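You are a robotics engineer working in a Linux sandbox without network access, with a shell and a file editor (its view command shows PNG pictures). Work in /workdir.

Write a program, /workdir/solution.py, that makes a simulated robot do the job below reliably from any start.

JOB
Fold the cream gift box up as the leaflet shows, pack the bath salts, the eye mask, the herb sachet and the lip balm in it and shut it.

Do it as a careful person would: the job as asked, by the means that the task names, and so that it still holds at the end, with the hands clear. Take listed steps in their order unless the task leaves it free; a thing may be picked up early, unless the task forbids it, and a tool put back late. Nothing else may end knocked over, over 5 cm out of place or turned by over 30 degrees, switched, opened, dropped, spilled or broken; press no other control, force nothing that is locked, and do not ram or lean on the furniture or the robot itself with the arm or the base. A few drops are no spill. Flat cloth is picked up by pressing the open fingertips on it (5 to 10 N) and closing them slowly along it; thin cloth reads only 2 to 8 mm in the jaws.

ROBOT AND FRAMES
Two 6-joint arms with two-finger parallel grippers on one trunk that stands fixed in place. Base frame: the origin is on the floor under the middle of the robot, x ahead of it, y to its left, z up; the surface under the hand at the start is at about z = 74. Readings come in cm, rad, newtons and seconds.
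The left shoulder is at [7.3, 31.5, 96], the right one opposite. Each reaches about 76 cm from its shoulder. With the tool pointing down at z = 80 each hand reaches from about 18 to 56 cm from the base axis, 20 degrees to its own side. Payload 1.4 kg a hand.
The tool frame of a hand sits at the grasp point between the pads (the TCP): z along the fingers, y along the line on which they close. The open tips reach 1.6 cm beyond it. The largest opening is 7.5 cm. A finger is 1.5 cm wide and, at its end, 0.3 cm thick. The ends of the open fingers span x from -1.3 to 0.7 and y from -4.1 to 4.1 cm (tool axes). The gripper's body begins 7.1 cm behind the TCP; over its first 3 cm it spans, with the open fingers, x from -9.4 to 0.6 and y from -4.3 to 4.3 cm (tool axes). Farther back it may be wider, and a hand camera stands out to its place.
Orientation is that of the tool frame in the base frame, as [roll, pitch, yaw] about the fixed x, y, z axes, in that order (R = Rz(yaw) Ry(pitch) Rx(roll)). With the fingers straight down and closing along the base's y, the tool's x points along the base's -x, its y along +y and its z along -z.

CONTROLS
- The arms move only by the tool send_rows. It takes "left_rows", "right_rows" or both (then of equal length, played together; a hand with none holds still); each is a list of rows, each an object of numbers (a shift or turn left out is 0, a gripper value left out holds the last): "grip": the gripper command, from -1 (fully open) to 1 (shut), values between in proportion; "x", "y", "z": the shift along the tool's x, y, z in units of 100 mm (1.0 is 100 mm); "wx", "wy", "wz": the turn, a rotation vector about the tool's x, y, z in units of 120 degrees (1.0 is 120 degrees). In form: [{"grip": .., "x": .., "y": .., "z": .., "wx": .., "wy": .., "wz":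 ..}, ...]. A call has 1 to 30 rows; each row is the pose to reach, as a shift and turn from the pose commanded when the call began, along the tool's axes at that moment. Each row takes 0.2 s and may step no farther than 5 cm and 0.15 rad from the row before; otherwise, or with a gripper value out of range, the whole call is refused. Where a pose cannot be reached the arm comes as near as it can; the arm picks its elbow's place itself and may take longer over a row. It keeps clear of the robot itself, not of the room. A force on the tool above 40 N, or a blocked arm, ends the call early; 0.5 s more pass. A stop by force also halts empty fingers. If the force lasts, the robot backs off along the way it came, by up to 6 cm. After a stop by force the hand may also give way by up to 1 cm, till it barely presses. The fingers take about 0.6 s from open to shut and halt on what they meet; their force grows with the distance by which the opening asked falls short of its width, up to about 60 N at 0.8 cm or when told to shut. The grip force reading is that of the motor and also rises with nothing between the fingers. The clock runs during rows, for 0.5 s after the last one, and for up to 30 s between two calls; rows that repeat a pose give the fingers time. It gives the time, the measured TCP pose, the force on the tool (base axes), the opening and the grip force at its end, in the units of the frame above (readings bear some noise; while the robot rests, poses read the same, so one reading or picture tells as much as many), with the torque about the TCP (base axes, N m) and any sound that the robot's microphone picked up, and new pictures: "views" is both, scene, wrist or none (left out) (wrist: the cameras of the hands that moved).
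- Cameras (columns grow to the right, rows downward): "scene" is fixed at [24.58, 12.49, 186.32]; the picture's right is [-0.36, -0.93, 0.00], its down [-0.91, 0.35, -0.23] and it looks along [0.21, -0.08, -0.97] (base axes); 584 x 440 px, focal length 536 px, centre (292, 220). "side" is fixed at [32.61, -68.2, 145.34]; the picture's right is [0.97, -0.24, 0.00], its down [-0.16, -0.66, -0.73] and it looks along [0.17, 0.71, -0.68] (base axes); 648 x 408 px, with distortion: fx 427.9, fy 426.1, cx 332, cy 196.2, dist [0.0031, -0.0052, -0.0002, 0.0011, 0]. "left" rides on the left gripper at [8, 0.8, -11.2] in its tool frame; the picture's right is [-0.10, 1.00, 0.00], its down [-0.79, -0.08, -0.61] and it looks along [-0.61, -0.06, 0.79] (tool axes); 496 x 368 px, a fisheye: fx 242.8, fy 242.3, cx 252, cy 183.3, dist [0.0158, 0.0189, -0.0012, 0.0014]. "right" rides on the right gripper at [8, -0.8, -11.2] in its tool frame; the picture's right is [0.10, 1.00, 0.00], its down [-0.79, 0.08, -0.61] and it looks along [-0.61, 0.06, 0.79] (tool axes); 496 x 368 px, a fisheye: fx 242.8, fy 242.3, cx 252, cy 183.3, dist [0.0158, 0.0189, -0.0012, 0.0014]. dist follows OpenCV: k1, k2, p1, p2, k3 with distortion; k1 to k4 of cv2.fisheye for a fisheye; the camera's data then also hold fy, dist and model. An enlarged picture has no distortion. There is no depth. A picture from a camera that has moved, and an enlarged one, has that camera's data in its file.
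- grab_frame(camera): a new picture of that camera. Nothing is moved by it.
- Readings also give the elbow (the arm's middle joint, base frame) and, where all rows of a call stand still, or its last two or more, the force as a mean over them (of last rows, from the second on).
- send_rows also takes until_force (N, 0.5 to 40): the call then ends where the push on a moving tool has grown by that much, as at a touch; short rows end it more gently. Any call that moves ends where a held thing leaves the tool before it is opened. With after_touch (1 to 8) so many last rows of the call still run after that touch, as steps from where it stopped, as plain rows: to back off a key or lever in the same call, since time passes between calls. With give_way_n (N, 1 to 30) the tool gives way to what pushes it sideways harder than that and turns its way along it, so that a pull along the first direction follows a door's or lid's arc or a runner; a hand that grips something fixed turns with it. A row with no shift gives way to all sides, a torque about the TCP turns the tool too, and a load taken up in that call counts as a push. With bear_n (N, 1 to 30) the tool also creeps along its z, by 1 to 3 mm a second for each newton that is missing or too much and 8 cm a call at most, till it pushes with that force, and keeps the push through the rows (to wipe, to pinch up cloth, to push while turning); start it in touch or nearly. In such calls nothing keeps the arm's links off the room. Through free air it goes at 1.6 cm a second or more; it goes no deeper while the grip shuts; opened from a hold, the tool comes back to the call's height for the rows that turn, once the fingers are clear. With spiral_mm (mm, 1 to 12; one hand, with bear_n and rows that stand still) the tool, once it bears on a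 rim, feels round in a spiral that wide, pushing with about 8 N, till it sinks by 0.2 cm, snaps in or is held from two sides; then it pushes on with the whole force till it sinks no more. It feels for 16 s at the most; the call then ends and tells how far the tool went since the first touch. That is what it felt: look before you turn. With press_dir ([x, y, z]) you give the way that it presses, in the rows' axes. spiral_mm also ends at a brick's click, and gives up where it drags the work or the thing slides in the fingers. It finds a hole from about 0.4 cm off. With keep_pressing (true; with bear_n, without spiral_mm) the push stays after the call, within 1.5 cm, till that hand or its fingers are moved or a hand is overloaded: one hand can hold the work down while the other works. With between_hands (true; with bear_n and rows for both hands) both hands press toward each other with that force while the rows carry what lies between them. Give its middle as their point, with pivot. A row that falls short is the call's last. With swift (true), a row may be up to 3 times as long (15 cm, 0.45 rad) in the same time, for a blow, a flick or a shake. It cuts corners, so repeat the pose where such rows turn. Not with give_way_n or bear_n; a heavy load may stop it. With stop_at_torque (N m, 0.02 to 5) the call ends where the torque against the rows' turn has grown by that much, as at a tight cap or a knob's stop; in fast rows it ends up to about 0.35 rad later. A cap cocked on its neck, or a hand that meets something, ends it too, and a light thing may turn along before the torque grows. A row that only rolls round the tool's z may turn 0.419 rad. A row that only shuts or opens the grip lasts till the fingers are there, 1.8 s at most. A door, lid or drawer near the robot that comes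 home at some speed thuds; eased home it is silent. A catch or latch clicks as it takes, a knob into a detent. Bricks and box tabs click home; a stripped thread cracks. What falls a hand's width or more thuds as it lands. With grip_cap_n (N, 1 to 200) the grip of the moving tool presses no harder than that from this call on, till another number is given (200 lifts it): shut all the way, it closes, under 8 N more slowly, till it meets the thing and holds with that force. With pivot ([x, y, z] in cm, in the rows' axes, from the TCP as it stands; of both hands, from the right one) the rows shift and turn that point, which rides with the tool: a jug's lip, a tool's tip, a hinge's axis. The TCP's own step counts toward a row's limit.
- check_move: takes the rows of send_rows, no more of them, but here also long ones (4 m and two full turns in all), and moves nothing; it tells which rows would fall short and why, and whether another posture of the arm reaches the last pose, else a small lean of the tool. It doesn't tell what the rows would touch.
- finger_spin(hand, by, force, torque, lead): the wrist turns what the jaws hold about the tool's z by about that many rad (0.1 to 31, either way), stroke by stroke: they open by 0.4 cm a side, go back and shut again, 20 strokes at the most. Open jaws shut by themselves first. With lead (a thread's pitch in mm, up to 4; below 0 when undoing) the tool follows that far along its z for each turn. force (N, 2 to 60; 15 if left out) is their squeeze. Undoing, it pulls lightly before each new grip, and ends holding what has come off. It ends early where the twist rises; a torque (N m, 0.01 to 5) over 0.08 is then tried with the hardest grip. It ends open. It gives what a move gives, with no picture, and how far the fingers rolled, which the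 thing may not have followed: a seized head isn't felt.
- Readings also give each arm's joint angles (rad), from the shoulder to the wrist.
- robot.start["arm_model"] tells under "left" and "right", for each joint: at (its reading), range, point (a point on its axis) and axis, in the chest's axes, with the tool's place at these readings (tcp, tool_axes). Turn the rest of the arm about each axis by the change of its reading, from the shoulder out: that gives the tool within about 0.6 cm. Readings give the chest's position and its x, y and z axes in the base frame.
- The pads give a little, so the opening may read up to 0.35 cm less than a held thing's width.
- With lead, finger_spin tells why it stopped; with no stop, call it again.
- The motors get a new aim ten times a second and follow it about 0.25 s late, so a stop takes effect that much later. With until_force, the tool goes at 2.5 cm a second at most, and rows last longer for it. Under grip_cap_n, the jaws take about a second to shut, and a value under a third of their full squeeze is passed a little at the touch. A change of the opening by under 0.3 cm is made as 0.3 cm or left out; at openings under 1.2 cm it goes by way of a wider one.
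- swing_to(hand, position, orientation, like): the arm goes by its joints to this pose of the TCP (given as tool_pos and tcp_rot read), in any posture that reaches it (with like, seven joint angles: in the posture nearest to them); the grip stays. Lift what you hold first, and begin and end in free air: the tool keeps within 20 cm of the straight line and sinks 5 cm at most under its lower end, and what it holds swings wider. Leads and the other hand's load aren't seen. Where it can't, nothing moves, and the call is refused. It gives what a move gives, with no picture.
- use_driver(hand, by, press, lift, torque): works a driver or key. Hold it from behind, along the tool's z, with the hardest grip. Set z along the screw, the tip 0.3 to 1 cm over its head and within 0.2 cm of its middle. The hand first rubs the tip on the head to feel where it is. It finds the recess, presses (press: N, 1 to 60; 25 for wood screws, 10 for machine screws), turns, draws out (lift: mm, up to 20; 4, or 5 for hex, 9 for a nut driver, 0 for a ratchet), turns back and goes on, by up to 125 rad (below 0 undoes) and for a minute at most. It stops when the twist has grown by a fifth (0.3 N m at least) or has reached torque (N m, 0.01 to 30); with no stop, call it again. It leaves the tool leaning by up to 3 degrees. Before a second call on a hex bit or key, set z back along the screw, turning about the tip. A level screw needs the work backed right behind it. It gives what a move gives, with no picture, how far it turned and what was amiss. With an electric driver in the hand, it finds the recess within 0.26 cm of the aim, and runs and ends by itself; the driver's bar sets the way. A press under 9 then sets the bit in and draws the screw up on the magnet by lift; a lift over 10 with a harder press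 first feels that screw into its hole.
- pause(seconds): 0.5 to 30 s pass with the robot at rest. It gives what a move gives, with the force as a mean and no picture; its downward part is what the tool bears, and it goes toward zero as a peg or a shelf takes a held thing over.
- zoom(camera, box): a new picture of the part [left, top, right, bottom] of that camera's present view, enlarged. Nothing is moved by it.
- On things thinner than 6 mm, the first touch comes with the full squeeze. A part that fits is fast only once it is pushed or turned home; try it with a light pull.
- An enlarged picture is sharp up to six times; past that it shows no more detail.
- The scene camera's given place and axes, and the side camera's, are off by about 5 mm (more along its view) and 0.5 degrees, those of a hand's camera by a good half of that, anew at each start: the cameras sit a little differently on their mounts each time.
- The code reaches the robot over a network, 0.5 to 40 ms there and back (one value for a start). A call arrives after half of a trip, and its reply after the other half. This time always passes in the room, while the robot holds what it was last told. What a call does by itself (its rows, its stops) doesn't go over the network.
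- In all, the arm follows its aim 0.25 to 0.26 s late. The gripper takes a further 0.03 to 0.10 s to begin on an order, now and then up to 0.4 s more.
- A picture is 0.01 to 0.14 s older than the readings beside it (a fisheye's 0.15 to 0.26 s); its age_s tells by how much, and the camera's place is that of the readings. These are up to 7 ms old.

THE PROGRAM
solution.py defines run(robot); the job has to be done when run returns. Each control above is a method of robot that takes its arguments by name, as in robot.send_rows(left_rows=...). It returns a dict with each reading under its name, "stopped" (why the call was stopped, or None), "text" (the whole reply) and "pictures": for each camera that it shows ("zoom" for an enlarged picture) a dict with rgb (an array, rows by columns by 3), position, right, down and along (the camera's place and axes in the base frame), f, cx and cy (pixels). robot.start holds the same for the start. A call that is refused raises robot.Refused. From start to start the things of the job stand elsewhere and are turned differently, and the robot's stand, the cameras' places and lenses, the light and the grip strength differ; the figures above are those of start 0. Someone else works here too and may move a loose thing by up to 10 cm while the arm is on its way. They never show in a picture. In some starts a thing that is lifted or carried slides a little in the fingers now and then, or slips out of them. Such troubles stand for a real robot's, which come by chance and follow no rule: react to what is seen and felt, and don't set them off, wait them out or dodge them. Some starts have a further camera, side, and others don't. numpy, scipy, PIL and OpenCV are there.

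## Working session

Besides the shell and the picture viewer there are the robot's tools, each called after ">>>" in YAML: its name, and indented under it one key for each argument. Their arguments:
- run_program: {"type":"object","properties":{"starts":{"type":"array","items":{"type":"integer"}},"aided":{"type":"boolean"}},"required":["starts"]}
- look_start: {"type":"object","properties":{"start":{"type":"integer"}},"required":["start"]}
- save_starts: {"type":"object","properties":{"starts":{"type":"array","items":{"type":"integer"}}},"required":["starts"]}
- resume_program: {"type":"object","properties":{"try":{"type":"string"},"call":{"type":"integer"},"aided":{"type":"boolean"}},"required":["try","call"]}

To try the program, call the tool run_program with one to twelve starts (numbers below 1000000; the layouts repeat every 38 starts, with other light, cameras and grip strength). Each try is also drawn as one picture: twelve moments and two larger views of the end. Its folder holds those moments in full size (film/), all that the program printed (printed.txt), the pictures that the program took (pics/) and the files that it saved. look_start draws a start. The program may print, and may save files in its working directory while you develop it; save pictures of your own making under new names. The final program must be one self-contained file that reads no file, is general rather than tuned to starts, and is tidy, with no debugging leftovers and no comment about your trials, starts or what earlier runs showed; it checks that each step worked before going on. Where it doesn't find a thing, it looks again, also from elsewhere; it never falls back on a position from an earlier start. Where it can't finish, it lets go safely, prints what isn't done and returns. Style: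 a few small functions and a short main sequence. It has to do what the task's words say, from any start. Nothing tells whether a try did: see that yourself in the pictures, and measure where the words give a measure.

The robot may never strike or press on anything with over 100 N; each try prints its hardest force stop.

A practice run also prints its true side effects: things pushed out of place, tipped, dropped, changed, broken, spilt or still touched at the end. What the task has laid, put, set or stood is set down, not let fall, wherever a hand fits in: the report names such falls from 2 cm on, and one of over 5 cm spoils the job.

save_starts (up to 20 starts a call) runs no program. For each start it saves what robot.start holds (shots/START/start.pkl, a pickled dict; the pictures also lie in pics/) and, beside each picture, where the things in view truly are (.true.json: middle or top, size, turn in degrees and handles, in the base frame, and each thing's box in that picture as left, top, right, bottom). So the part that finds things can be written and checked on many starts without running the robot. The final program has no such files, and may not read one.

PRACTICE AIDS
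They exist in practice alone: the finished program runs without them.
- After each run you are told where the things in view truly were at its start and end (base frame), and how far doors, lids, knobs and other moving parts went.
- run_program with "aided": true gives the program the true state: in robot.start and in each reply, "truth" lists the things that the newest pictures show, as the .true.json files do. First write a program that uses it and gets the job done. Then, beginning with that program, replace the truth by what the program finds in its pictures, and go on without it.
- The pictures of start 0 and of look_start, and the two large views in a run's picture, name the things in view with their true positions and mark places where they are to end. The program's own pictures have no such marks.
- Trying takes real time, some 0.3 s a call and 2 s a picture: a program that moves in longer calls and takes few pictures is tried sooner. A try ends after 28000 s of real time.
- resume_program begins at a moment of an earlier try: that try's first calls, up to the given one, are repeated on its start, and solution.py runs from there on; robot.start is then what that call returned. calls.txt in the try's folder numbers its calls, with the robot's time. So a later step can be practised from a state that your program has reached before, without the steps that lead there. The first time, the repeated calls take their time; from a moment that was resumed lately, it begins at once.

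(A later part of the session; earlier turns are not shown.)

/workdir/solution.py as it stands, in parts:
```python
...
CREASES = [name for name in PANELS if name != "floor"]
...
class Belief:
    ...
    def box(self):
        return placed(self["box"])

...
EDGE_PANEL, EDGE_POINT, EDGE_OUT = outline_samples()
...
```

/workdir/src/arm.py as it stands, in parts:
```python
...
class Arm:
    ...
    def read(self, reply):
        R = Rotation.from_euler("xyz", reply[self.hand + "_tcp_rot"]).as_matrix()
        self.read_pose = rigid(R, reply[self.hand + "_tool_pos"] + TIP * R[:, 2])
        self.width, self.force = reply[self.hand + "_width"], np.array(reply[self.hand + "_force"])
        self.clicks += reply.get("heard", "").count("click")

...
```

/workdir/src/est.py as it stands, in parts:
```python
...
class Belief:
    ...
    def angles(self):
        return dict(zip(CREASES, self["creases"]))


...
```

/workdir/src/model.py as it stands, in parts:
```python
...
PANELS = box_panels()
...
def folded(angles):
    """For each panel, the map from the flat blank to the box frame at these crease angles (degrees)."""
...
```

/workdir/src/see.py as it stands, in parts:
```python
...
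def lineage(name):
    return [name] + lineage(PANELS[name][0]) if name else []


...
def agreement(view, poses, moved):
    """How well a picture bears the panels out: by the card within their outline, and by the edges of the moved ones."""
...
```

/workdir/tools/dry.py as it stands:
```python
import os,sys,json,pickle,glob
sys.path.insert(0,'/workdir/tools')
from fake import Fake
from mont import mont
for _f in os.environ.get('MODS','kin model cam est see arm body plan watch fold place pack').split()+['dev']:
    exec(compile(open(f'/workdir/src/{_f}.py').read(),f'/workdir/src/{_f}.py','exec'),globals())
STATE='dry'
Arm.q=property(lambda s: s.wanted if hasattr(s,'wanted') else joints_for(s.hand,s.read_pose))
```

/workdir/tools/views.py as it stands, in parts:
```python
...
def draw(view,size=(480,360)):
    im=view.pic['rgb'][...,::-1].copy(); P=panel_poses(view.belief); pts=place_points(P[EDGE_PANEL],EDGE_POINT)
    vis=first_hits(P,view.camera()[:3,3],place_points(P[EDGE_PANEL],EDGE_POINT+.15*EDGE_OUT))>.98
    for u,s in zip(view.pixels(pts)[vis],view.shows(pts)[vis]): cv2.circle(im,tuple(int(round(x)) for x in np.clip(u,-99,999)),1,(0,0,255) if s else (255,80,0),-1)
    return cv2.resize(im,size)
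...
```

```bash
cd /workdir && cat src/kin.py src/model.py src/cam.py src/body.py
```

```text
import re
from collections import namedtuple
from contextlib import contextmanager, suppress
from functools import lru_cache, partial
from itertools import islice, permutations, product

import numpy as np
import cv2
from scipy.spatial.distance import cdist
from scipy.spatial.transform import Rotation

# ---------------------------------------------------------------- geometry
# Lengths are in cm. A hand's pose is a 4 x 4 matrix: the tool's axes, placed at the fingertips.

UP = np.array([0.0, 0.0, 1.0])


def unit(v):
    v = np.asarray(v, float)
    return v / (np.linalg.norm(v) + 1e-12)


def cross(a, b):
    return np.array([a[1] * b[2] - a[2] * b[1], a[2] * b[0] - a[0] * b[2], a[0] * b[1] - a[1] * b[0]])


def rotation(vector):
    return cv2.Rodrigues(np.asarray(vector, float))[0]


def rotvec(R):
    return Rotation.from_matrix(R).as_rotvec()


def turn(axis, degrees):
    return rotation(unit(axis) * np.radians(degrees))


def heading(degrees):
    return np.array([np.cos(np.radians(degrees)), np.sin(np.radians(degrees)), 0.0])


def rigid(R, t):
    T = np.eye(4)
    T[:3, :3], T[:3, 3] = R, t
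    return T


def placed(place):
    """The pose of something that stands at x, y, z and is turned about the upright."""
    return rigid(rotation(place[3] * UP), place[:3])


def nudge(six):
    return rigid(rotation(six[3:]), six[:3])


def inverse(T):
    return rigid(T[:3, :3].T, -T[:3, :3].T @ T[:3, 3])


def carry(T, points):
    return np.asarray(points, float) @ T[:3, :3].T + T[:3, 3]


def shifted(T, by):
    return rigid(T[:3, :3], T[:3, 3] + by)


def at_height(T, z):
    return shifted(T, (z - T[2, 3]) * UP)


def between(A, B, part):
    R = A[:3, :3] @ rotation(part * rotvec(A[:3, :3].T @ B[:3, :3]))
    return rigid(R, A[:3, 3] + part * (B[:3, 3] - A[:3, 3]))


def apart(A, B):
    """Distance (cm) and angle (rad) between two poses."""
    return np.linalg.norm(B[:3, 3] - A[:3, 3]), np.linalg.norm(rotvec(A[:3, :3].T @ B[:3, :3]))


def frame(z, x):
    """Tool axes with the fingers along z and the hand camera towards x."""
    z = unit(z)
    x = unit(np.asarray(x, float) - z * np.dot(x, z))
    return np.column_stack([x, cross(z, x), z])


def lean(towards, tilt, camera):
    """Tool axes pointing down with the camera on one heading, then leant over towards another (degrees)."""
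    return turn(cross(UP, heading(towards)), tilt) @ frame(-UP, heading(camera))


# ---------------------------------------------------------------- the arms

SIDE = {"left": 1.0, "right": -1.0}
TIP = 1.6
ARM_BASE = np.array([6.0, -30.0, 96.0])
JOINT_LOW = np.array([-2.583, -1.536, 0.35, -1.536, 0.035, -2.059])
JOINT_HIGH = np.array([3.019, 2.059, 3.054, 1.536, 3.107, 2.059])


def forward(hand, q):
    """The hand's pose at these joint angles, and a point and the axis of each joint. The left arm is a mirror image."""
    mirror = np.array([1.0, -SIDE[hand], 1.0])
    out, n = heading(np.degrees(q[0])), heading(np.degrees(q[0]) + 90)

    def along(pitch):
        return np.sin(pitch) * out + np.cos(pitch) * UP

    shoulder = ARM_BASE + 2.0 * out
    elbow = shoulder + 26.4 * along(q[1])
    fore = elbow + 24.5 * along(q[1] + q[2]) - 6.0 * along(q[1] + q[2] + np.pi / 2)
    u = along(q[1] + q[2] + q[3])
    wrist = fore + 7.4 * u
    z, x0 = np.cos(q[4]) * n + np.sin(q[4]) * u, cross(n, u)
    x = np.cos(q[5]) * x0 + np.sin(q[5]) * cross(z, x0)
    pose = rigid(frame(z * mirror, x * mirror), (wrist + (16.63 + TIP) * z + 4.4 * x) * mirror)
    points = np.array([ARM_BASE, shoulder, elbow, fore, wrist, wrist]) * mirror
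    return pose, points, np.array([UP, n, n, n, x0, z]) * mirror * mirror[1]


def joints_for(hand, pose):
    """Joint angles for a pose; where it is too far away, the elbow's angle falls below its range."""
    mirror = np.array([1.0, -SIDE[hand], 1.0])
    x, z = pose[:3, 0] * mirror, pose[:3, 2] * mirror
    wrist = pose[:3, 3] * mirror - (16.63 + TIP) * z - 4.4 * x - ARM_BASE
    q1 = np.arctan2(wrist[1], wrist[0])
    out, n = heading(np.degrees(q1)), heading(np.degrees(q1) + 90)
    pitch = np.arctan2(z @ out, z[2])
    u = np.sin(pitch) * out + np.cos(pitch) * UP
    r, h = (wrist - 7.4 * u) @ out - 2.0, wrist[2] - 7.4 * u[2]
    a, b = 26.4, np.hypot(24.5, 6.0)
    c = (r * r + h * h - a * a - b * b) / (2 * a * b)
    bend = np.arccos(np.clip(c, -1, 1))
    q2 = np.arctan2(r, h) - np.arctan2(b * np.sin(bend), a + b * np.cos(bend))
    q3 = bend + np.arctan2(6.0, 24.5) - max(0.0, c - 1)
    q4 = (pitch - q2 - q3 + np.pi) % (2 * np.pi) - np.pi
    x0 = cross(n, u)
    return np.array([q1, q2, q3, q4, np.arccos(np.clip(z @ n, -1, 1)), np.arctan2(cross(x0, x) @ z, x0 @ x)])


def joint_margin(hand, pose):
    """How far (rad) a pose lies inside the joints' ranges; negative where it can't be reached."""
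    q = joints_for(hand, pose)
    return float(np.minimum(q - JOINT_LOW, JOINT_HIGH - q).min())


def jacobian(hand, q):
    """Shift (cm) and turn of the fingertips for a radian of each joint."""
    pose, points, axes = forward(hand, q)
    return np.vstack([np.cross(axes, pose[:3, 3] - points).T, axes.T])


def wrench(force, arm=(0, 0, 0)):
    """A force that acts this far from the middle of the fingertips, and its moment."""
    return np.concatenate([force, cross(arm, force)])


# ---------------------------------------------------------------- the box
# Box frame (cm): origin under the middle of the floor, x to its right side, y to the lid, z up.

TABLE = 74.0
CARD = 0.3


def mirrored(half):
    return half + [(-x, y) for x, y in reversed(half)]


def box_panels():
    """name: (parent, a point of the crease, the way out from the crease, outline in the flat blank)"""
    panels = {
        "floor": (None, (0, 0), (0, 0), mirrored([(8.65, -7.91), (8.65, 7.91)])),
        "front": ("floor", (0, -7.91), (0, -1), mirrored([(8.62, -7.91), (8.77, -8.4), (8.77, -12.81)])),
        "top": ("front", (0, -12.81), (0, -1), mirrored([(8.33, -12.81), (8.33, -13.5)])),
        "inner": ("top", (0, -13.5), (0, -1), mirrored([(8.32, -13.5), (8.03, -18.08), (6.5, -18.08), (6.2, -18.38),
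                                                       (3.22, -18.38), (2.95, -18.08)])),
        "back": ("floor", (0, 7.91), (0, 1), mirrored([(8.6, 7.91), (8.6, 12.81)])),
        "lid": ("back", (0, 12.81), (0, 1), mirrored([(8.22, 12.81), (8.22, 27.6)])),
        "flap": ("lid", (0, 27.6), (0, 1), mirrored([(7.68, 27.6), (6.5, 31.62)])),
    }
    for s, tag in ((1, "+"), (-1, "-")):
        for name, parent, at, out, outline in (
            ("side", "floor", (8.65, 0), (1, 0), [(8.65, -7.57), (13.5, -7.57), (13.5, 7.57), (8.65, 7.57)]),
            ("front ear", "side" + tag, (0, -7.57), (0, -1),
             [(8.95, -7.57), (8.95, -13.45), (12.28, -13.45), (13.3, -11.43), (13.3, -7.57)]),
            ("back ear", "side" + tag, (0, 7.57), (0, 1),
             [(8.95, 7.57), (13.28, 7.57), (13.28, 11.2), (12.26, 13.17), (8.95, 13.17)]),
            ("wing", "lid", (8.2, 0), (1, 0), [(8.2, 13.44), (8.95, 13.6), (9.75, 14.12), (10.6, 15.05), (11.4, 16.25),
                                               (12.22, 17.88), (12.22, 25.25), (8.2, 26.86)]),
        ):
            panels[name + tag] = (parent, (s * at[0], at[1]), (s * out[0], out[1]), [(s * x, y) for x, y in outline])
    return panels


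PANELS = box_panels()
SLOTS = [[(s * 2.9, -7.45), (s * 6.55, -7.45), (s * 6.55, -6.96), (s * 2.9, -6.96)] for s in (1, -1)]


BOARD = np.array([13.0, 30.0, 1.2])         # the gifts lie in a row along it
Gift = namedtuple("Gift", "size hue")
GIFTS = {"bath salts": Gift((6.6, 4.4, 2.0), 149), "eye mask": Gift((7.0, 4.2, 1.8), 192),
         "herb sachet": Gift((6.4, 4.4, 1.8), 256), "lip balm": Gift((6.2, 3.0, 2.0), 336)}


def folded(angles):
    """For each panel, the map from the flat blank to the box frame at these crease angles (degrees)."""
    maps = {"floor": np.eye(4)}
    for name, (parent, at, out, _) in PANELS.items():
        if parent:
            R = rotation(np.radians(angles.get(name, 0.0)) * np.array([out[1], -out[0], 0]))
            pivot = np.array([*at, CARD / 2])
            maps[name] = maps[parent] @ rigid(R, pivot - R @ pivot)
    return maps


# ---------------------------------------------------------------- cameras

def camera_pose(pic):
    return rigid(np.column_stack([pic["right"], pic["down"], pic["along"]]), pic["position"])


def pixels(pic, c):
    """Pixel indices (column, row) of points given in the camera's own axes."""
    z = np.maximum(c[..., 2], 1e-6)
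    if pic.get("model") == "fisheye":
        r = np.hypot(c[..., 0], c[..., 1]) + 1e-9
        a = np.minimum(np.arctan2(r, c[..., 2]), 1.5)
        k = pic["dist"]
        scale = a * (1 + a ** 2 * (k[0] + a ** 2 * (k[1] + a ** 2 * (k[2] + a ** 2 * k[3])))) / r
        x, y = c[..., 0] * scale, c[..., 1] * scale
    else:
        x, y = c[..., 0] / z, c[..., 1] / z
    return np.stack([x * pic["f"] + pic["cx"] - 0.5, y * pic.get("fy", pic["f"]) + pic["cy"] - 0.5], -1)


def rays(pic):
    """The direction in which each pixel looks, in the camera's own axes."""
    v, u = np.indices(pic["rgb"].shape[:2]) + 0.5
    x, y = (u - pic["cx"]) / pic["f"], (v - pic["cy"]) / pic["f"]
    r = np.hypot(x, y) + 1e-9
    z = r / np.tan(r / np.polyval([*pic["dist"][::-1], 1], r ** 2)) if pic.get("model") == "fisheye" else np.ones_like(r)
    return np.dstack([x, y, z])


def sample(image, uv, border=cv2.BORDER_REPLICATE):
    uv = np.asarray(uv, np.float32)
    flat = uv.reshape(-1, uv.shape[-2], 2) if uv.ndim > 2 else uv[None]
    out = cv2.remap(image, flat, None, cv2.INTER_LINEAR, borderMode=border)
    return out.reshape(uv.shape[:-1] + image.shape[2:])


# ---------------------------------------------------------------- keeping clear; bulk is told as balls: x, y, z, radius

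def beads(a, b, count):
    return np.linspace(a, b, count).tolist()


FINGER = np.array(beads([0.2, 0.3, -1.6, 0.4], [-1.6, 0.3, -1.6, 0.4], 3)
                  + beads([0.0, 0.5, -3.0, 0.6], [-2.8, 0.5, -3.0, 0.6], 3)
                  + beads([-0.3, 0.9, -4.8, 0.9], [-4.2, 0.9, -4.8, 0.9], 4)
                  + beads([-0.6, 1.2, -7.0, 1.3], [-8.2, 1.2, -7.2, 1.3], 5))
PALM = np.array([[x, y, -9.8, 1.9] for x in (-1.2, -4.4, -7.6) for y in (-2.7, 0, 2.7)]
                + beads([-4.4, 0, -13.0, 3.5], [-4.4, 0, -16.0, 3.5], 2)
                + beads([0.5, 0, -13.0, 1.2], [5.5, 0, -13.2, 1.2], 3) + [[8.6, 0, -13.6, 2.2]])
UNFIT = 12.0
LINKS = 10          # how many of an arm's balls lie behind its wrist
TRUNK_FRONT, TRUNK_TOP = 15.8, 86.0
PANEL_GAPS = np.array([cv2.distanceTransform(1 - mask, cv2.DIST_L2, 5) / 10 for mask in PANEL_MASKS])


def hand_balls(pose, width):
    finger = FINGER + [0, width / 2, 0, 0]
    balls = np.vstack([finger, finger * [1, -1, 1, 1], PALM])
    return np.column_stack([carry(pose, balls[:, :3]), balls[:, 3]])


def arm_balls(hand, q, width):
    """The fingers first, then the rest of the hand, then the links up to the shoulder."""
    pose, (_, shoulder, elbow, fore, wrist, _), axes = forward(hand, q)
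    links = [[*wrist, 4.0], [*(wrist + 5.0 * SIDE[hand] * axes[4]), 4.6], *beads([*fore, 4.8], [*(elbow + 3 * UP), 6.4], 6),
             *beads([*elbow, 5.0], [*shoulder, 5.0], 5)[1:]]
    return np.vstack([hand_balls(pose, width), links])


def gap_between(a, b):
    return (cdist(a[:, :3], b[:, :3]) - a[:, 3:] - b[:, 3]).min(initial=np.inf)


def gaps_to_ledge(balls, facing, front, top):
    """For the table or the trunk, whose front faces along x (1) or against it (-1)."""
    return np.hypot(np.maximum(facing * (balls[:, 0] - front), 0), np.maximum(balls[:, 2] - top, 0)) - balls[:, 3]


def gaps_to_panels(balls, poses):
    local = (balls[:, :3] - poses[:, None, :3, 3]) @ poses[:, :3, :3]
    cell = np.clip((local[..., :2] + 35) * 10, 0, 699).astype(int)
    beside = PANEL_GAPS[np.arange(len(poses))[:, None] % len(PANELS), cell[..., 1], cell[..., 0]] + np.maximum(local[..., 1] - 35, 0)
    return np.hypot(beside, np.maximum(np.abs(local[..., 2] - CARD / 2) - CARD / 2, 0)) - balls[:, 3]


def penalty(gap, least, enough):
    """Nothing with room enough, 1 at the least gap, and soon more than UNFIT below that."""
    short = max(0.0, (enough - gap) / (enough - least))
    return short ** 2 + 100 * max(0.0, short - 1)


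def cheapest(options, cost):
    """Of (cost so far, option) pairs, the one that is cheapest with its further cost(option, budget); and that sum."""
    best, lowest = None, np.inf
    for so_far, option in sorted(options, key=lambda pair: pair[0]):
        if so_far >= lowest:
            break
        total = so_far + cost(option, lowest - so_far)
        if total < lowest:
            best, lowest = option, total
    return best, lowest
```

```bash
cd /workdir && cat src/arm.py src/dev.py tools/r1.py tools/views.py; cat /tmp/fix.py 2>/dev/null
```

```text
# ---------------------------------------------------------------- moving the soft arms

STIFFNESS = np.array([80.0, 80.0, 80.0, 20.0, 10.0, 10.0]) * 100      # N cm for a radian
FLEX = 0.08                                                           # unread give, as a share of the read one
DRAG_UP = np.array([5.0, 13.0, 12.0, 10.0, 9.0, 7.0]) / 1000          # how far a moving joint trails its aim
DRAG_DOWN = np.array([5.0, 20.0, 12.0, 12.0, 9.0, 7.0]) / 1000
OPEN = 7.5


class Trouble(Exception):
    pass


def in_short_steps(last, steps):
    """The same aims and openings, with more in between where a row would be too long."""
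    short = []
    for aim, width in steps:
        far, angle = apart(last, aim)
        n = int(max(far / 4.6, angle / 0.145)) + 1
        short, last = short + [(between(last, aim, k / n), width) for k in range(1, n + 1)], aim
    return short


class Arm:
    """Moves a hand through true poses, allowing for its joints' offsets, friction and softness."""

    def __init__(self, robot, hand, belief):
        self.robot, self.hand, self.belief, self.partner, self.clicks = robot, hand, belief, None, 0
        self.read(robot.start)
        self.rest(self.read_pose)

    def read(self, reply):
        R = Rotation.from_euler("xyz", reply[self.hand + "_tcp_rot"]).as_matrix()
        self.read_pose = rigid(R, reply[self.hand + "_tool_pos"] + TIP * R[:, 2])
        self.width, self.force = reply[self.hand + "_width"], np.array(reply[self.hand + "_force"])
        self.clicks += reply.get("heard", "").count("click")

    def rest(self, aim):
        """Starts afresh from where the hand is."""
        self.aim, self.lead, self.push = aim, np.zeros(6), np.zeros(6)
        self.wanted = self.q

    def relax(self):
        """After a call that ended early the robot's aim isn't known; this sets it to where the hand is."""
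        self.rest(self.read_pose)
        R = self.aim[:3, :3]
        with suppress(self.robot.Refused):
            self.read(self.robot.swing_to(hand=self.hand, position=(self.aim[:3, 3] - TIP * R[:, 2]).tolist(),
                                          orientation=Rotation.from_matrix(R).as_euler("xyz").tolist()))

    def resume(self, reply):
        """A stop of the other arm has taken this one's push off, too."""
        self.read(reply)
        aim, self.aim = self.aim, self.read_pose
        if np.any(self.push):
            self.play([(between(self.aim, aim, part), None) for part in (0.4, 0.7, 1.0)])
        else:
            self.rest(self.aim)

    @property
    def q(self):
        q = joints_for(self.hand, self.read_pose)
        return q - FLEX * (joints_for(self.hand, self.aim) - q - self.lead)

    def true_pose(self, q):
        return forward(self.hand, q + self.belief[self.hand])[0]

    @property
    def pose(self):
        return self.true_pose(self.q)

    @property
    def goal(self):
        return self.true_pose(self.wanted)

    @property
    def lack(self):
        return self.goal[:3, 3] - self.pose[:3, 3]

    def joints(self, pose):
        return joints_for(self.hand, pose) - self.belief[self.hand]

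    def line(self, *poses, pace=2.5):
        """Joint readings along straight lines through the poses, pace cm a row."""
        path, start = [], self.goal
        for pose in poses:
            far, angle = apart(start, pose)
            n = int(max(far / pace, angle / min(0.11, 0.07 * pace))) + 1
            path += [self.joints(between(start, pose, k / n)) for k in range(1, n + 1)]
            start = pose
        return path

    def script(self, path, push=(0, 0, 0), width=None, hold=0):
        """Aims and openings that play a path while the push on the fingertips (N) goes over to the one given."""
        if np.any((path < JOINT_LOW - 0.03) | (path > JOINT_HIGH + 0.03)):
            raise Trouble(f"the {self.hand} arm can't reach that far")
        aims, pushes = [], np.linspace(self.push, np.pad(push, (0, 6 - len(push))), len(path) + 1)[1:]
        for q, force in zip(path, pushes):
            self.lead = np.clip(self.lead + 6 * (q - self.wanted), np.minimum(self.lead, -DRAG_DOWN),
                                np.maximum(self.lead, DRAG_UP))
            self.wanted, self.push = q, force
            q = q + self.lead + force @ jacobian(self.hand, q) * (1 + FLEX) / STIFFNESS
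            aims.append(forward(self.hand, np.clip(q, JOINT_LOW + 0.01, JOINT_HIGH - 0.01))[0])
        widths = [None] * len(aims) if width is None else np.linspace(*np.resize(width, 2), len(aims) + 1)[1:]
        steps = list(zip(aims, widths))
        return steps + steps[-1:] * hold

    def row(self, aim, width):
        to_tcp = rigid(np.eye(3), -TIP * UP)
        step = inverse(self.aim @ to_tcp) @ aim @ to_tcp
        numbers = [*step[:3, 3] / 10, *np.degrees(rotvec(step[:3, :3])) / 120]
        row = dict(zip(("x", "y", "z", "wx", "wy", "wz"), map(float, numbers)))
        return row if width is None else {**row, "grip": float(1 - 2 * width / OPEN)}

    def play(self, steps, **options):
        """Sends such a script. Where card that slides between the jaws has ended a call, the rest is sent anew."""
        slips = 0
        while steps:
            steps = in_short_steps(self.aim, steps)
            part, steps = steps[:30], steps[30:]
            reply = self.robot.send_rows(**{self.hand + "_rows": [self.row(*step) for step in part]}, **options)
            self.read(reply)
            why = reply["stopped"] or next((why for key, why in reply.items() if "out of reach" in key), None)
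            if reply["stopped"]:
                self.partner.resume(reply)
            if not why:
                self.aim = part[-1][0]
            elif "left the tool" in why and slips < 5:
                done = re.search(r"row (\d+)", why)
                self.aim, steps, slips = self.read_pose, part[int(done[1]) - 1 if done else 0:] + steps, slips + 1
            else:
                missed = np.linalg.norm(self.goal[:3, 3] - self.true_pose(joints_for(self.hand, self.read_pose))[:3, 3])
                self.relax()
                if missed > 1.5:
                    raise Trouble(f"a move was stopped: {why}")
                return

    def follow(self, path, push=(0, 0, 0), width=None, hold=0, **options):
        self.play(self.script(path, push, width, hold), **options)

    def move(self, *poses, pace=2.5, **options):
        self.follow(self.line(*poses, pace=pace), **options)

    def shift(self, by, **options):
        self.move(shifted(self.goal, by), **options)

    def settle(self, within=0.1):
        """In free air: takes up what the hand still lacks of its goal."""
        for _ in range(3):
            if np.linalg.norm(self.lack) < within:
                break
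            goal, self.wanted = self.wanted, self.q
            self.lead = np.clip(joints_for(self.hand, self.aim) - self.wanted, -2 * DRAG_DOWN, 2 * DRAG_UP)
            self.follow([goal])

    def grip(self, width, **options):
        self.follow([self.wanted], push=self.push, width=width, **options)

    def press(self, force):
        """Pushes with that force (N) from where the fingertips are."""
        self.wanted, force = self.q, np.pad(force, (0, 6 - len(force)))
        self.lead = np.clip(6 * (force @ jacobian(self.hand, self.wanted)) / STIFFNESS, -DRAG_DOWN, DRAG_UP) * 0.5
        self.follow([self.wanted] * (2 + int(np.linalg.norm(force) / 3)), push=force)


import copy, pickle, base64, time, os
ONCE=False
np.set_printoptions(precision=2,suppress=True,linewidth=170)
SHORT={'right side':'side+','left side':'side-','right front ear':'front ear+','left front ear':'front ear-','right back ear':'back ear+','left back ear':'back ear-','front wall':'front','wall top':'top','inner wall':'inner','back wall':'back','lid':'lid','right lid wing':'wing+','left lid wing':'wing-','lid flap':'flap'}
import builtins
def print(*a,**k):
    if STATE!='dry': builtins.print(*a,file=open('notes.txt','a'))
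    if STATE=='dry' or not str(a[0]).startswith('  '): builtins.print(*a,**k)
class Spy:
    def __init__(s,robot): s.r=robot; s.start=robot.start; s.T={}; s.n=0; s.log=[]; s.Refused=robot.Refused; s.clock=0; s.note(robot.start)
    def note(s,r):
        s.now={t['name']:t for t in r.get('truth',[])}; s.T.update(s.now); s.clock=r.get('clock',s.clock); s.last=r
        if 'cream gift box lid' in s.now and 'cream gift box back wall' not in s.now and 'cream gift box back wall' in s.T:
            b=s.T['cream gift box']; p=turn(UP,-b['yaw'])@(np.array(s.now['cream gift box lid']['pivot'])-b['centre']); s.T['cream gift box back wall']=dict(s.T['cream gift box back wall'],now=np.degrees(np.arctan2(p[2]-.05,p[1]-7.91)))
        for k,v in r.items():
            if any(w in k for w in('sound','heard','micro','click','thud','out of reach')) or k=='stopped' and v: print('  !!',s.n,k,v)
        if re.search('click|thud|crack',r.get('text','')): print('  !! text',s.n,[l for l in r['text'].split('\n') if re.search('click|thud|crack',l)])
        s.log.append({'n':s.n,**{k:v for k,v in r.items() if k not in('pictures','text')}})
    def __getattr__(s,name):
        def f(**kw):
            r=getattr(s.r,name)(**kw); s.n+=1; s.note(r); return r
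        return f
    def angles(s,T=None): return {SHORT[n[15:]]:t['now'] for n,t in (T or s.now).items() if 'now' in t and n[15:] in SHORT}
def brief(d): return ' '.join(f"{k.replace(' ear','E').replace('front','f').replace('back','b').replace('side','s')}={v:.0f}" for k,v in d.items() if abs(v)>.5)
def true_edge(start):
    t=next(t for t in start['truth'] if t['name']=='cream gift box'); return EDGES[min(EDGES,key=lambda k:np.hypot(k[0]-t['centre'][0],k[1]-t['centre'][1]))]
class Dev(Work):
    verbose=True
    def __init__(s,robot):
        Work.__init__(s,Spy(robot)); s.views=[]; s.marks={}; s.t0=time.time()
        if STATE and STATE!='dry':
            d=pickle.loads(base64.b64decode(STATE)); s.belief.x,s.belief.P,s.robot.n,s.robot.T=d['x'],d['P'],d['n'],d['T']
            for a,v in zip(s.arms,d['arms']): a.__dict__.update(v)
            s.__dict__.update(d['more']); s.holder=next((a for a in s.arms if a.hand==d['holder']),None)
    def state(s):
        more={k:copy.copy(v) for k,v in s.__dict__.items() if k in('edge','gifts','board','packed','things','tints','expected')}; more['scene']={k:v for k,v in s.scene.items() if k!='rgb'}
        return dict(holder=s.holder and s.holder.hand,x=s.belief.x.copy(),P=s.belief.P.copy(),n=s.robot.n,T=dict(s.robot.T),arms=[{k:v for k,v in a.__dict__.items() if k not in('robot','belief','partner')} for a in s.arms],more=more)
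    def errors(s,names=()):
        t=s.robot.T.get('cream gift box')
        if not t: return brief(s.belief.angles)
        A=s.robot.angles(s.robot.T); B=s.belief.angles; e=s.belief['box'][:2]-t['centre'][:2]
        return f"off {e[0]:.1f} {e[1]:.1f} {(np.degrees(s.belief['box'][3])-t['yaw']+180)%360-180:.1f} "+' '.join(f"{brief({k:1})[:-2]}={B[k]:.0f}({A[k]:.0f})" for k in A if k in names or abs(A[k]-B[k])>4)
    def mark(s,name):
        s.marks[name]=s.state(); s.save()
        print(f'== {name} {s.robot.n} t={s.robot.clock:.0f}'); print('  ==',f'real {time.time()-s.t0:.0f} cpu {time.process_time():.0f}',s.belief['box'][[0,1,3]]*[1,1,57.3],s.errors(),'|',brief(s.robot.angles(s.robot.T)))
    def save(s): pickle.dump(dict(log=s.robot.log,marks=s.marks,views=s.views,joints=JOINTS),open('log.pkl','wb'))
    def local(s,a): return carry(inverse(s.belief.box),a.pose[:3,3])
    def note(s,arm,step,force):
        if s.verbose:
            A=s.robot.angles(); print('    ',s.robot.n,' '.join(f"{v:.0f}>{A.get(k,np.nan):.0f}" for k,v in step.angles.items()),*([f"| s {A.get('side+',np.nan):.0f} {A.get('side-',np.nan):.0f} e {A.get('front ear+',np.nan):.0f} {A.get('front ear-',np.nan):.0f} w {arm.width}"] if 'inner' in step.angles else []),s.local(arm),'lack',s.belief.box[:3,:3].T@arm.lack,'F',force.round(1))
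    def true_gift(s,name): t=s.robot.T.get(name,dict(centre=[0,0,0],yaw=0)); return np.array([*t['centre'],np.radians(t['yaw'])])
def after(name,report):
    f=globals()[name]
    def g(*a,**k): r=f(*a,**k); report(r,*a); return r
    globals()[name]=g
W=None; SHARES=[]
after('seen',lambda v,w,pic,arm=None:w.views.append(dict(w.state(),hand=arm and arm.hand,pic={k:v for k,v in pic.items() if k!='rgb'},jpg=None if STATE=='dry' else cv2.imencode('.jpg',pic['rgb'],[cv2.IMWRITE_JPEG_QUALITY,93,cv2.IMWRITE_JPEG_SAMPLING_FACTOR,cv2.IMWRITE_JPEG_SAMPLING_FACTOR_444])[1])))
after('fit_box',lambda r,v:SHARES.append(round(float(r),2)))
_locate=locate
def locate(w,views):
    arm=views[-1].arm; was=arm and w.local(arm); SHARES.clear(); r=_locate(w,views); print('  locate',w.robot.n,SHARES,f'moved {r:.1f}',*([arm.hand,w.local(arm)-was] if arm else []),w.errors()); return r
_look=look
def look(w,arm=None): e=w.expected; _look(w,arm); print('  look',w.robot.n,'expected',brief(e),'|',w.errors(e))
after('find_gift',lambda r,v,name,g:W and print('  gift',W.robot.n,name,v.name,np.array(v.area),r if r is None else (r-W.true_gift(name)+[0,0,0,np.pi/2])%[1e9,1e9,1e9,np.pi]*[0,0,0,57.3]+[*(r-W.true_gift(name))[:3],-90]))
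after('find_in_hand',lambda r,v,name,held:W and print('  in hand',name,'seen',r[:3,3],r[:3,2],'planned',held[:3,3],held[:3,2],'true',(inverse(placed(W.true_gift(name)))@v.arm.pose)[:3,3],W.robot.T.get(name,{}).get('tilt')))
def true_box(w): t=w.robot.T.get('cream gift box',dict(centre=[0,0],yaw=0)); return placed([*t['centre'][:2],74,np.radians(t['yaw'])])
after('room_beside',lambda r,w,name:print('  room',name,f'{r:.1f}',carry(inverse(w.belief.box),w.gifts[name][:3]),'true',carry(inverse(true_box(w)),w.true_gift(name)[:3]),w.robot.T.get(name,{}).get('tilt')))


_share=share_out
def share_out(*a):
    t=time.time(); c,*p=_share(*a)
    if c<UNFIT: print(f'  plan {c:.1f} at',a[0].belief['box'][[0,1,3]]*[1,1,57.3],p[0].hand,p[1],'pin',*(['stay'] if p[2] is None else [p[2][:2,3],(-p[2][:3,2]).round(2),p[2][:3,0].round(1)]),f'{time.time()-t:.1f}s')
    return c,*p
_slide=slide
def slide(work,place):
    r=_slide(work,place); print('  slid',r,place*[1,1,1,57.3],work.belief['box']*[1,1,1,57.3]); return r
def steps_run(robot,todo):
    global W
    W=w=Dev(robot); names=[n for n,_ in todo]
    try:
        for name,f in todo[names.index(FROM)+1 if FROM else 0:]:
            (f(w) if ONCE else persist(w,f)); w.mark(name)
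            if name==UNTIL: break
    except Trouble as e: print('TROUBLE',e); w.mark('trouble')
    finally: w.save()


def explain(work,hand,q,width,others=()):
    B=arm_balls(hand,q,width); g=gaps_to_panels(B,work.panels({})); k=np.unravel_index(g.argmin(),g.shape)
    return f"margin {np.minimum(q-JOINT_LOW,JOINT_HIGH-q)} panel {list(PANELS)[k[0]]} ball {k[1]} {g.min():.1f} table {(B[:,2]-B[:,3]-TABLE).min():.1f} things {gap_between(B,work.things):.1f} trunk {gaps_to_ledge(B[:-LINKS],1,TRUNK_FRONT,TRUNK_TOP).min():.1f} other {[round(gap_between(B[:-4],o),1) for o in others]}"
_travel=travel
def travel(work,arm,pose,*a):
    try: _travel(work,arm,pose,*a)
    except Trouble as e:
        if 'clear way' in str(e):
            for T in(arm.goal,pose): print('   ',T[:3,3],explain(work,arm.hand,joints_for(arm.hand,T),arm.width,[bulk(arm.partner)]))
        raise

_play=Arm.play; JOINTS=[]
def play(a,steps,**o):
    before=joints_for(a.hand,a.read_pose); _play(a,steps,**o)
    JOINTS.append((a.robot.n,a.hand,before,joints_for(a.hand,a.read_pose),joints_for(a.hand,a.aim),a.wanted,a.lead,a.push,a.force))
Arm.play=play
EDGES={(47.1, -4.6): 29.6, (46.4, -1.6): 24.6, (36.0, -15.1): 23.8, (48.0, -33.9): 28.6, (52.8, -7.5): 32.8, (42.6, -17.1): 23.8, (40.0, -19.8): 23.4, (51.0, -16.0): 29.2, (29.3, -6.5): 13.6, (49.5, -14.8): 26.4, (42.8, -19.5): 14.4, (33.0, -10.9): 18.2, (45.4, -19.2): 29.4, (43.2, -8.8): 29.6, (35.9, -18.1): 19.8, (41.4, -5.6): 14.2, (45.7, -14.6): 34.0, (38.4, -18.6): 24.2, (46.5, -20.7): 34.0, (48.1, -12.8): 27.8, (42.8, -7.9): 26.8, (43.5, -28.6): 27.2, (43.4, -2.5): 27.8, (53.4, -23.9): 33.8, (53.6, -25.0): 38.4, (38.9, -16.5): 19.0, (51.0, -20.1): 33.6, (35.2, -18.2): 19.6, (47.2, -3.9): 28.8, (35.6, -18.7): 22.2, (47.5, -8.5): 24.8, (52.5, -17.9): 29.0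, (41.0, -9.7): 24.4, (45.6, -23.3): 29.0, (43.6, -20.2): 23.6, (42.0, -22.7): 23.8, (46.5, -4.2): 33.4, (34.3, -6.1): 19.6}
"""replays all views of runs through the estimator; P=patch code"""
exec(open('/workdir/tools/views.py').read())
from multiprocessing import Pool
import io,contextlib
FIX=lambda w,e,n:e
exec(os.environ.get('P',''))
def one(d):
    global box_view,hand_view
    w,V=opened(d[5:8],d.split('start')[1]); N={v['n']:v for v in V}; b=w.belief; txt=open(d+'/notes.txt').read(); rows=[]; bad=[]; gifts=[]
    looks=set(map(int,re.findall(r'  look (\d+) ',txt))); locs={int(n):s.count(',')%2 and h!='off' for n,s,h in re.findall(r'  locate (\d+) (\[.*?\]) moved \S+ (\S+)',txt)}
    G={int(n):(nm,h) for n,nm,h in re.findall(r'  gift (\d+) (\w+ \w+) (left|right)',txt)}
    def get(v):
        x,P=b.x,b.P; reset(w,v); b.x,b.P=x,P
        if v['hand']: b.stray(v['hand'])
        return restore(w,v,False)
    m=w.L['marks']['survey']; first=[v for v in V if v['n']==0][-1]; b.assume('box',m['x'][b.index['box']],SPREAD['box']); view=get(first); fit_box(view); states={}
    end=min([m['n'] for k,m in w.L['marks'].items() if k==os.environ.get('END','pack')]+[int(os.environ.get('N',900))])
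    for n in sorted({*locs,*G}):
        if n>end: break
        if n in locs:
            vs=[N[n-1],N[n]] if locs[n] else [N[n]]; vs.sort(key=lambda v:bool(v['hand'])); v=vs[0]; sd=np.sqrt(np.diag(v['P'])); t=vs[-1]['T']['cream gift box']; i=b.index['box']
            if abs(sd[i[0]]-1)<1e-6: b.assume('box',v['x'][i],sd[i])
            for k in CREASES:
                if abs(sd[b.index[k]][0]-.2)<1e-9: b.assume(k,v['x'][b.index[k]],.2)
            views=[get(v) for v in vs]; true=w.robot.angles(vs[-1]['T']); e=w.expected=FIX(w,w.expected,n); old=b.angles
            box_view=lambda w:views[0]; hand_view=lambda w,a:views[1]
            with contextlib.redirect_stdout(io.StringIO()): look(w,views[-1].arm) if n in looks else locate(w,views)
            now=b.angles; names=[k for k in true if n in looks and k in e or abs(now[k]-old[k])>4]
            if max([abs(now[k]-true[k]) for k in names]+[0])>float(os.environ.get('TH',6)): bad.append(f"{n} "+' '.join(f"{brief({k:1})[:-2]}={now[k]:.0f}({true[k]:.0f})" for k in names))
            rows.append([n,*(b['box'][:2]-t['centre'][:2]),(np.degrees(b['box'][3])-t['yaw']+180)%360-180,SHARES[0],SHARES[len(views)-1]])
        if n in G and len(gifts)<8:
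            view=get(N[n if N[n]['hand'] else n-1]); g=find_gift(view,G[n][0],w.ground); t=w.true_gift(G[n][0])
            gifts.append(f"{n}:{view.area[0]:.1f} "+('None' if g is None else ' '.join('%.1f'%x for x in (g-t)[:3])+' %.0f'%((np.degrees(g-t)[3]+90)%180-90)))
        states[n]=b.x.copy(),b.P.copy()
    pickle.dump(states,open(d+'/states.pkl','wb'))
    R=np.array(rows)[5:]
    return R,f"{d[5:]} err {np.hypot(*R[:,1:3].T).mean():.2f} max {np.hypot(*R[:,1:3].T).max():.2f} yaw {abs(R[:,3]).mean():.1f} share {R[:,4:].mean(0)} low {[int(r[0]) for r in R if r[4]<.6]} {[int(r[0]) for r in R if r[5]<.45]} | "+' | '.join(bad+gifts)
if __name__=='__main__':
    R=Pool(2).map(one,[d for r in sys.argv[1:] for d in sorted(glob.glob('runs/%03d_start'%int(r.split(':')[0])+(r.split(':')+['*'])[1]))],1)
    for r in R: print(r[1])
    A=np.vstack([r[0] for r in R]); print('all',np.hypot(*A[:,1:3].T).mean().round(2),abs(A[:,3]).mean().round(2),A[:,4:].mean(0))
"""stored views with truth"""
import os
exec(open('/workdir/tools/dry.py').read().replace('Arm.q=property','_q=property'))
def opened(run,s):
    w=Dev(Fake(int(s)%38)); w.L=pickle.load(open('/workdir/runs/%03d_start%s/log.pkl'%(int(run),s),'rb')); return w,w.L['views']
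def grown(v):
    k=list(range(len(v['x']))); k+=list(range(len(Belief().x)-len(k))); P=v['P'][np.ix_(k,k)]; return v['x'][k],P+np.diag([1e-7*(i>=len(v['x'])) for i in range(len(k))])
def reset(w,v):
    w.belief.x,w.belief.P=grown(v); w.__dict__.update(copy.deepcopy(v['more'])); w.robot.T=v['T']; w.robot.n=v['n']
    for a,st in zip(w.arms,v['arms']): a.__dict__.update(st)
    w.holder=next((a for a in w.arms if a.hand==v['holder']),None)
def restore(w,v,belief=True):
    if belief: reset(w,v)
    return seen(w,dict(v['pic'],rgb=cv2.imdecode(v['jpg'],1)),next((a for a in w.arms if a.hand==v['hand']),None))
def draw(view,size=(480,360)):
    im=view.pic['rgb'][...,::-1].copy(); P=panel_poses(view.belief); pts=place_points(P[EDGE_PANEL],EDGE_POINT)
    vis=first_hits(P,view.camera()[:3,3],place_points(P[EDGE_PANEL],EDGE_POINT+.15*EDGE_OUT))>.98
    for u,s in zip(view.pixels(pts)[vis],view.shows(pts)[vis]): cv2.circle(im,tuple(int(round(x)) for x in np.clip(u,-99,999)),1,(0,0,255) if s else (255,80,0),-1)
    return cv2.resize(im,size)
def grey(im,size=(480,360)): return cv2.resize(cv2.cvtColor((im*127+128).clip(0,255).astype(np.uint8),cv2.COLOR_GRAY2BGR),size)
if __name__=='__main__' and sys.argv[0].endswith('views.py'):
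    ims=[]
    for a in sys.argv[1:]:
        r,s,ns=a.split(':'); w,V=opened(r,s)
        for n in ns.split(','):
            v=restore(w,min(V,key=lambda v:abs(v['n']-int(n.rstrip('c'))))); ims+=[draw(v)]+[grey(v.card)]*n.endswith('c')
    mont(ims,'/tmp/m.png',2 if len(ims)<5 else 3)
def FIX(w,e,n):
    e={k:v for k,v in e.items() if k!='top'}
    if e.get('flap',0)>60 and e['back']<60: e.update(back=16,lid=27,flap=78)
    return e
```

```bash
cd /workdir && export OMP_NUM_THREADS=1 OPENBLAS_NUM_THREADS=1 && cp -r src old/src_c13a && N=290 P="$(cat /tmp/fix.py)" python3 tools/r1.py 83:32 83:0; python3 tools/views.py 83:32:248,249 83:0:284,285
```

```text
083_start32 err 0.55 max 0.69 yaw 0.3 share [0.97 0.95] low [] [] | 249 fE-=93(8) s-=83(82) | 33:0.8 -0.8 0.2 -0.1 -2
083_start0 err 0.52 max 0.65 yaw 0.3 share [0.97 0.92] low [] [] | 98 s-=32(17) | 285 inner=9(0) s-=82(80) fE-=81(0) | 33:0.7 -0.8 0.2 -0.9 -2
all 0.53 0.3 [0.97 0.94]
```

View /tmp/m.png

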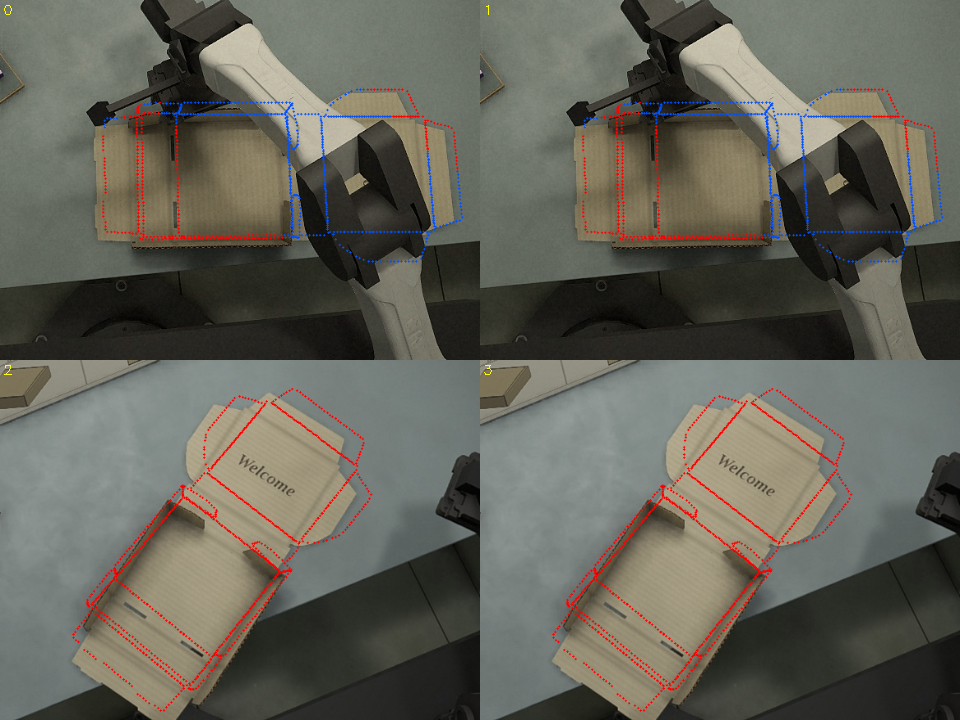

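```bash
cd /workdir && export OMP_NUM_THREADS=1 OPENBLAS_NUM_THREADS=1 && cat > /tmp/p2.py <<'E'
exec(open('/tmp/fix.py').read())
_rc=read_creases
def read_creases(belief,views,likely):
    ear=[n for n in likely if 'ear' in n]
    if ear:
        name=ear[0]; moved = np.array([name in lineage(n) for n in PANELS])[EDGE_PANEL]
        out=[]
        for v in views:
            s=[agreement(v,belief.box@np.array(list(folded({**belief.angles,name:a}).values())),moved) for a in range(-6,112,6)]
            out.append(np.round(np.array(s)-s[15]).astype(int))
        sys.stderr.write(f"{name} {belief.angles[PANELS[name][0]]:.0f} {belief.angles[name]:.0f} sup {[int(v.support[CREASES.index(name)]) for v in views]}\n"+'\n'.join(map(str,out))+'\n')
        cv2.imwrite('/tmp/e_%d_%s.png'%(os.getpid()%2,name.replace(' ','')),np.hstack([draw(v) for v in views]))
    _rc(belief,views,likely)
E
N=255 P="$(cat /tmp/p2.py)" python3 tools/r1.py 83:32; ls /tmp/e_*; cp /tmp/e_?_frontear-.png /tmp/a1.png; rm /tmp/e_*;  N=290 P="$(cat /tmp/p2.py)" python3 tools/r1.py 83:0;  cp /tmp/e_?_frontear-.png /tmp/a2.png; python3 -c "
import cv2,numpy as np
cv2.imwrite('/tmp/m.png',np.vstack([cv2.imread('/tmp/a1.png'),cv2.imread('/tmp/a2.png')]))"
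```

```text
083_start32 err 0.53 max 0.67 yaw 0.2 share [0.97 0.95] low [] [] | 249 fE-=93(8) s-=83(82) | 33:0.8 -0.8 0.2 -0.1 -2
all 0.53 0.25 [0.97 0.95]
/tmp/e_0_backear+.png
/tmp/e_0_backear-.png
/tmp/e_0_frontear-.png
083_start0 err 0.52 max 0.65 yaw 0.3 share [0.97 0.92] low [] [] | 98 s-=32(17) | 285 inner=9(0) s-=82(80) fE-=81(0) | 33:0.7 -0.8 0.2 -0.9 -2
all 0.52 0.33 [0.97 0.92]back ear+ 81 82 sup [0, 0]
[-2 -2 -2 -1 -1 -1 -1  0  0  0  0  0  0  0  0  0  0  0  0  0]
[-12  -2  -6  -9 -10  -8  -8  -7  -7  -8  -8  -7  -7  -4  -3   0   3  -1  -5  -9]
back ear- 80 83 sup [0, 4]
[-4 -4 -4 -4 -4 -4 -4 -4 -4 -4 -4 -3 -5 -4 -4  0 -2 -2 -4 -4]
[-35 -32 -34 -28 -27 -26 -24 -20 -19 -18 -15 -14 -10  -9  -7   0  -6 -10 -12 -13]
front ear- 84 82 sup [0]
[-5  0  3  6 -1 -2 -2 -3 -5 -5 -5 -4 -4 -3 -2  0  0 -1 -1 -3]
back ear+ 80 82 sup [0, 0]
[ 0  0  0  0  0  0  0  0  0  0  0  0  0  0  0  0  0  0  0 -1]
[-15  -5  -7 -11 -12 -13 -12 -13 -13 -13 -12 -12 -11  -9  -7   0   4 -10 -12 -12]
back ear- 80 82 sup [0, 13]
[-1 -1 -1 -1 -1 -1 -1 -1 -1 -2 -1 -3 -2  0 -3  0 -1 -4 -4 -4]
[-24 -23 -25 -23 -23 -22 -20 -18 -17 -16 -15 -14 -11 -11  -7   0  -4  -4  -9 -11]
front ear- 87 81 sup [16]
[-3  4  3  3  2  0  1 -2 -3 -3 -4 -3 -3 -3  0  0  0 -5 -4 -4]
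```

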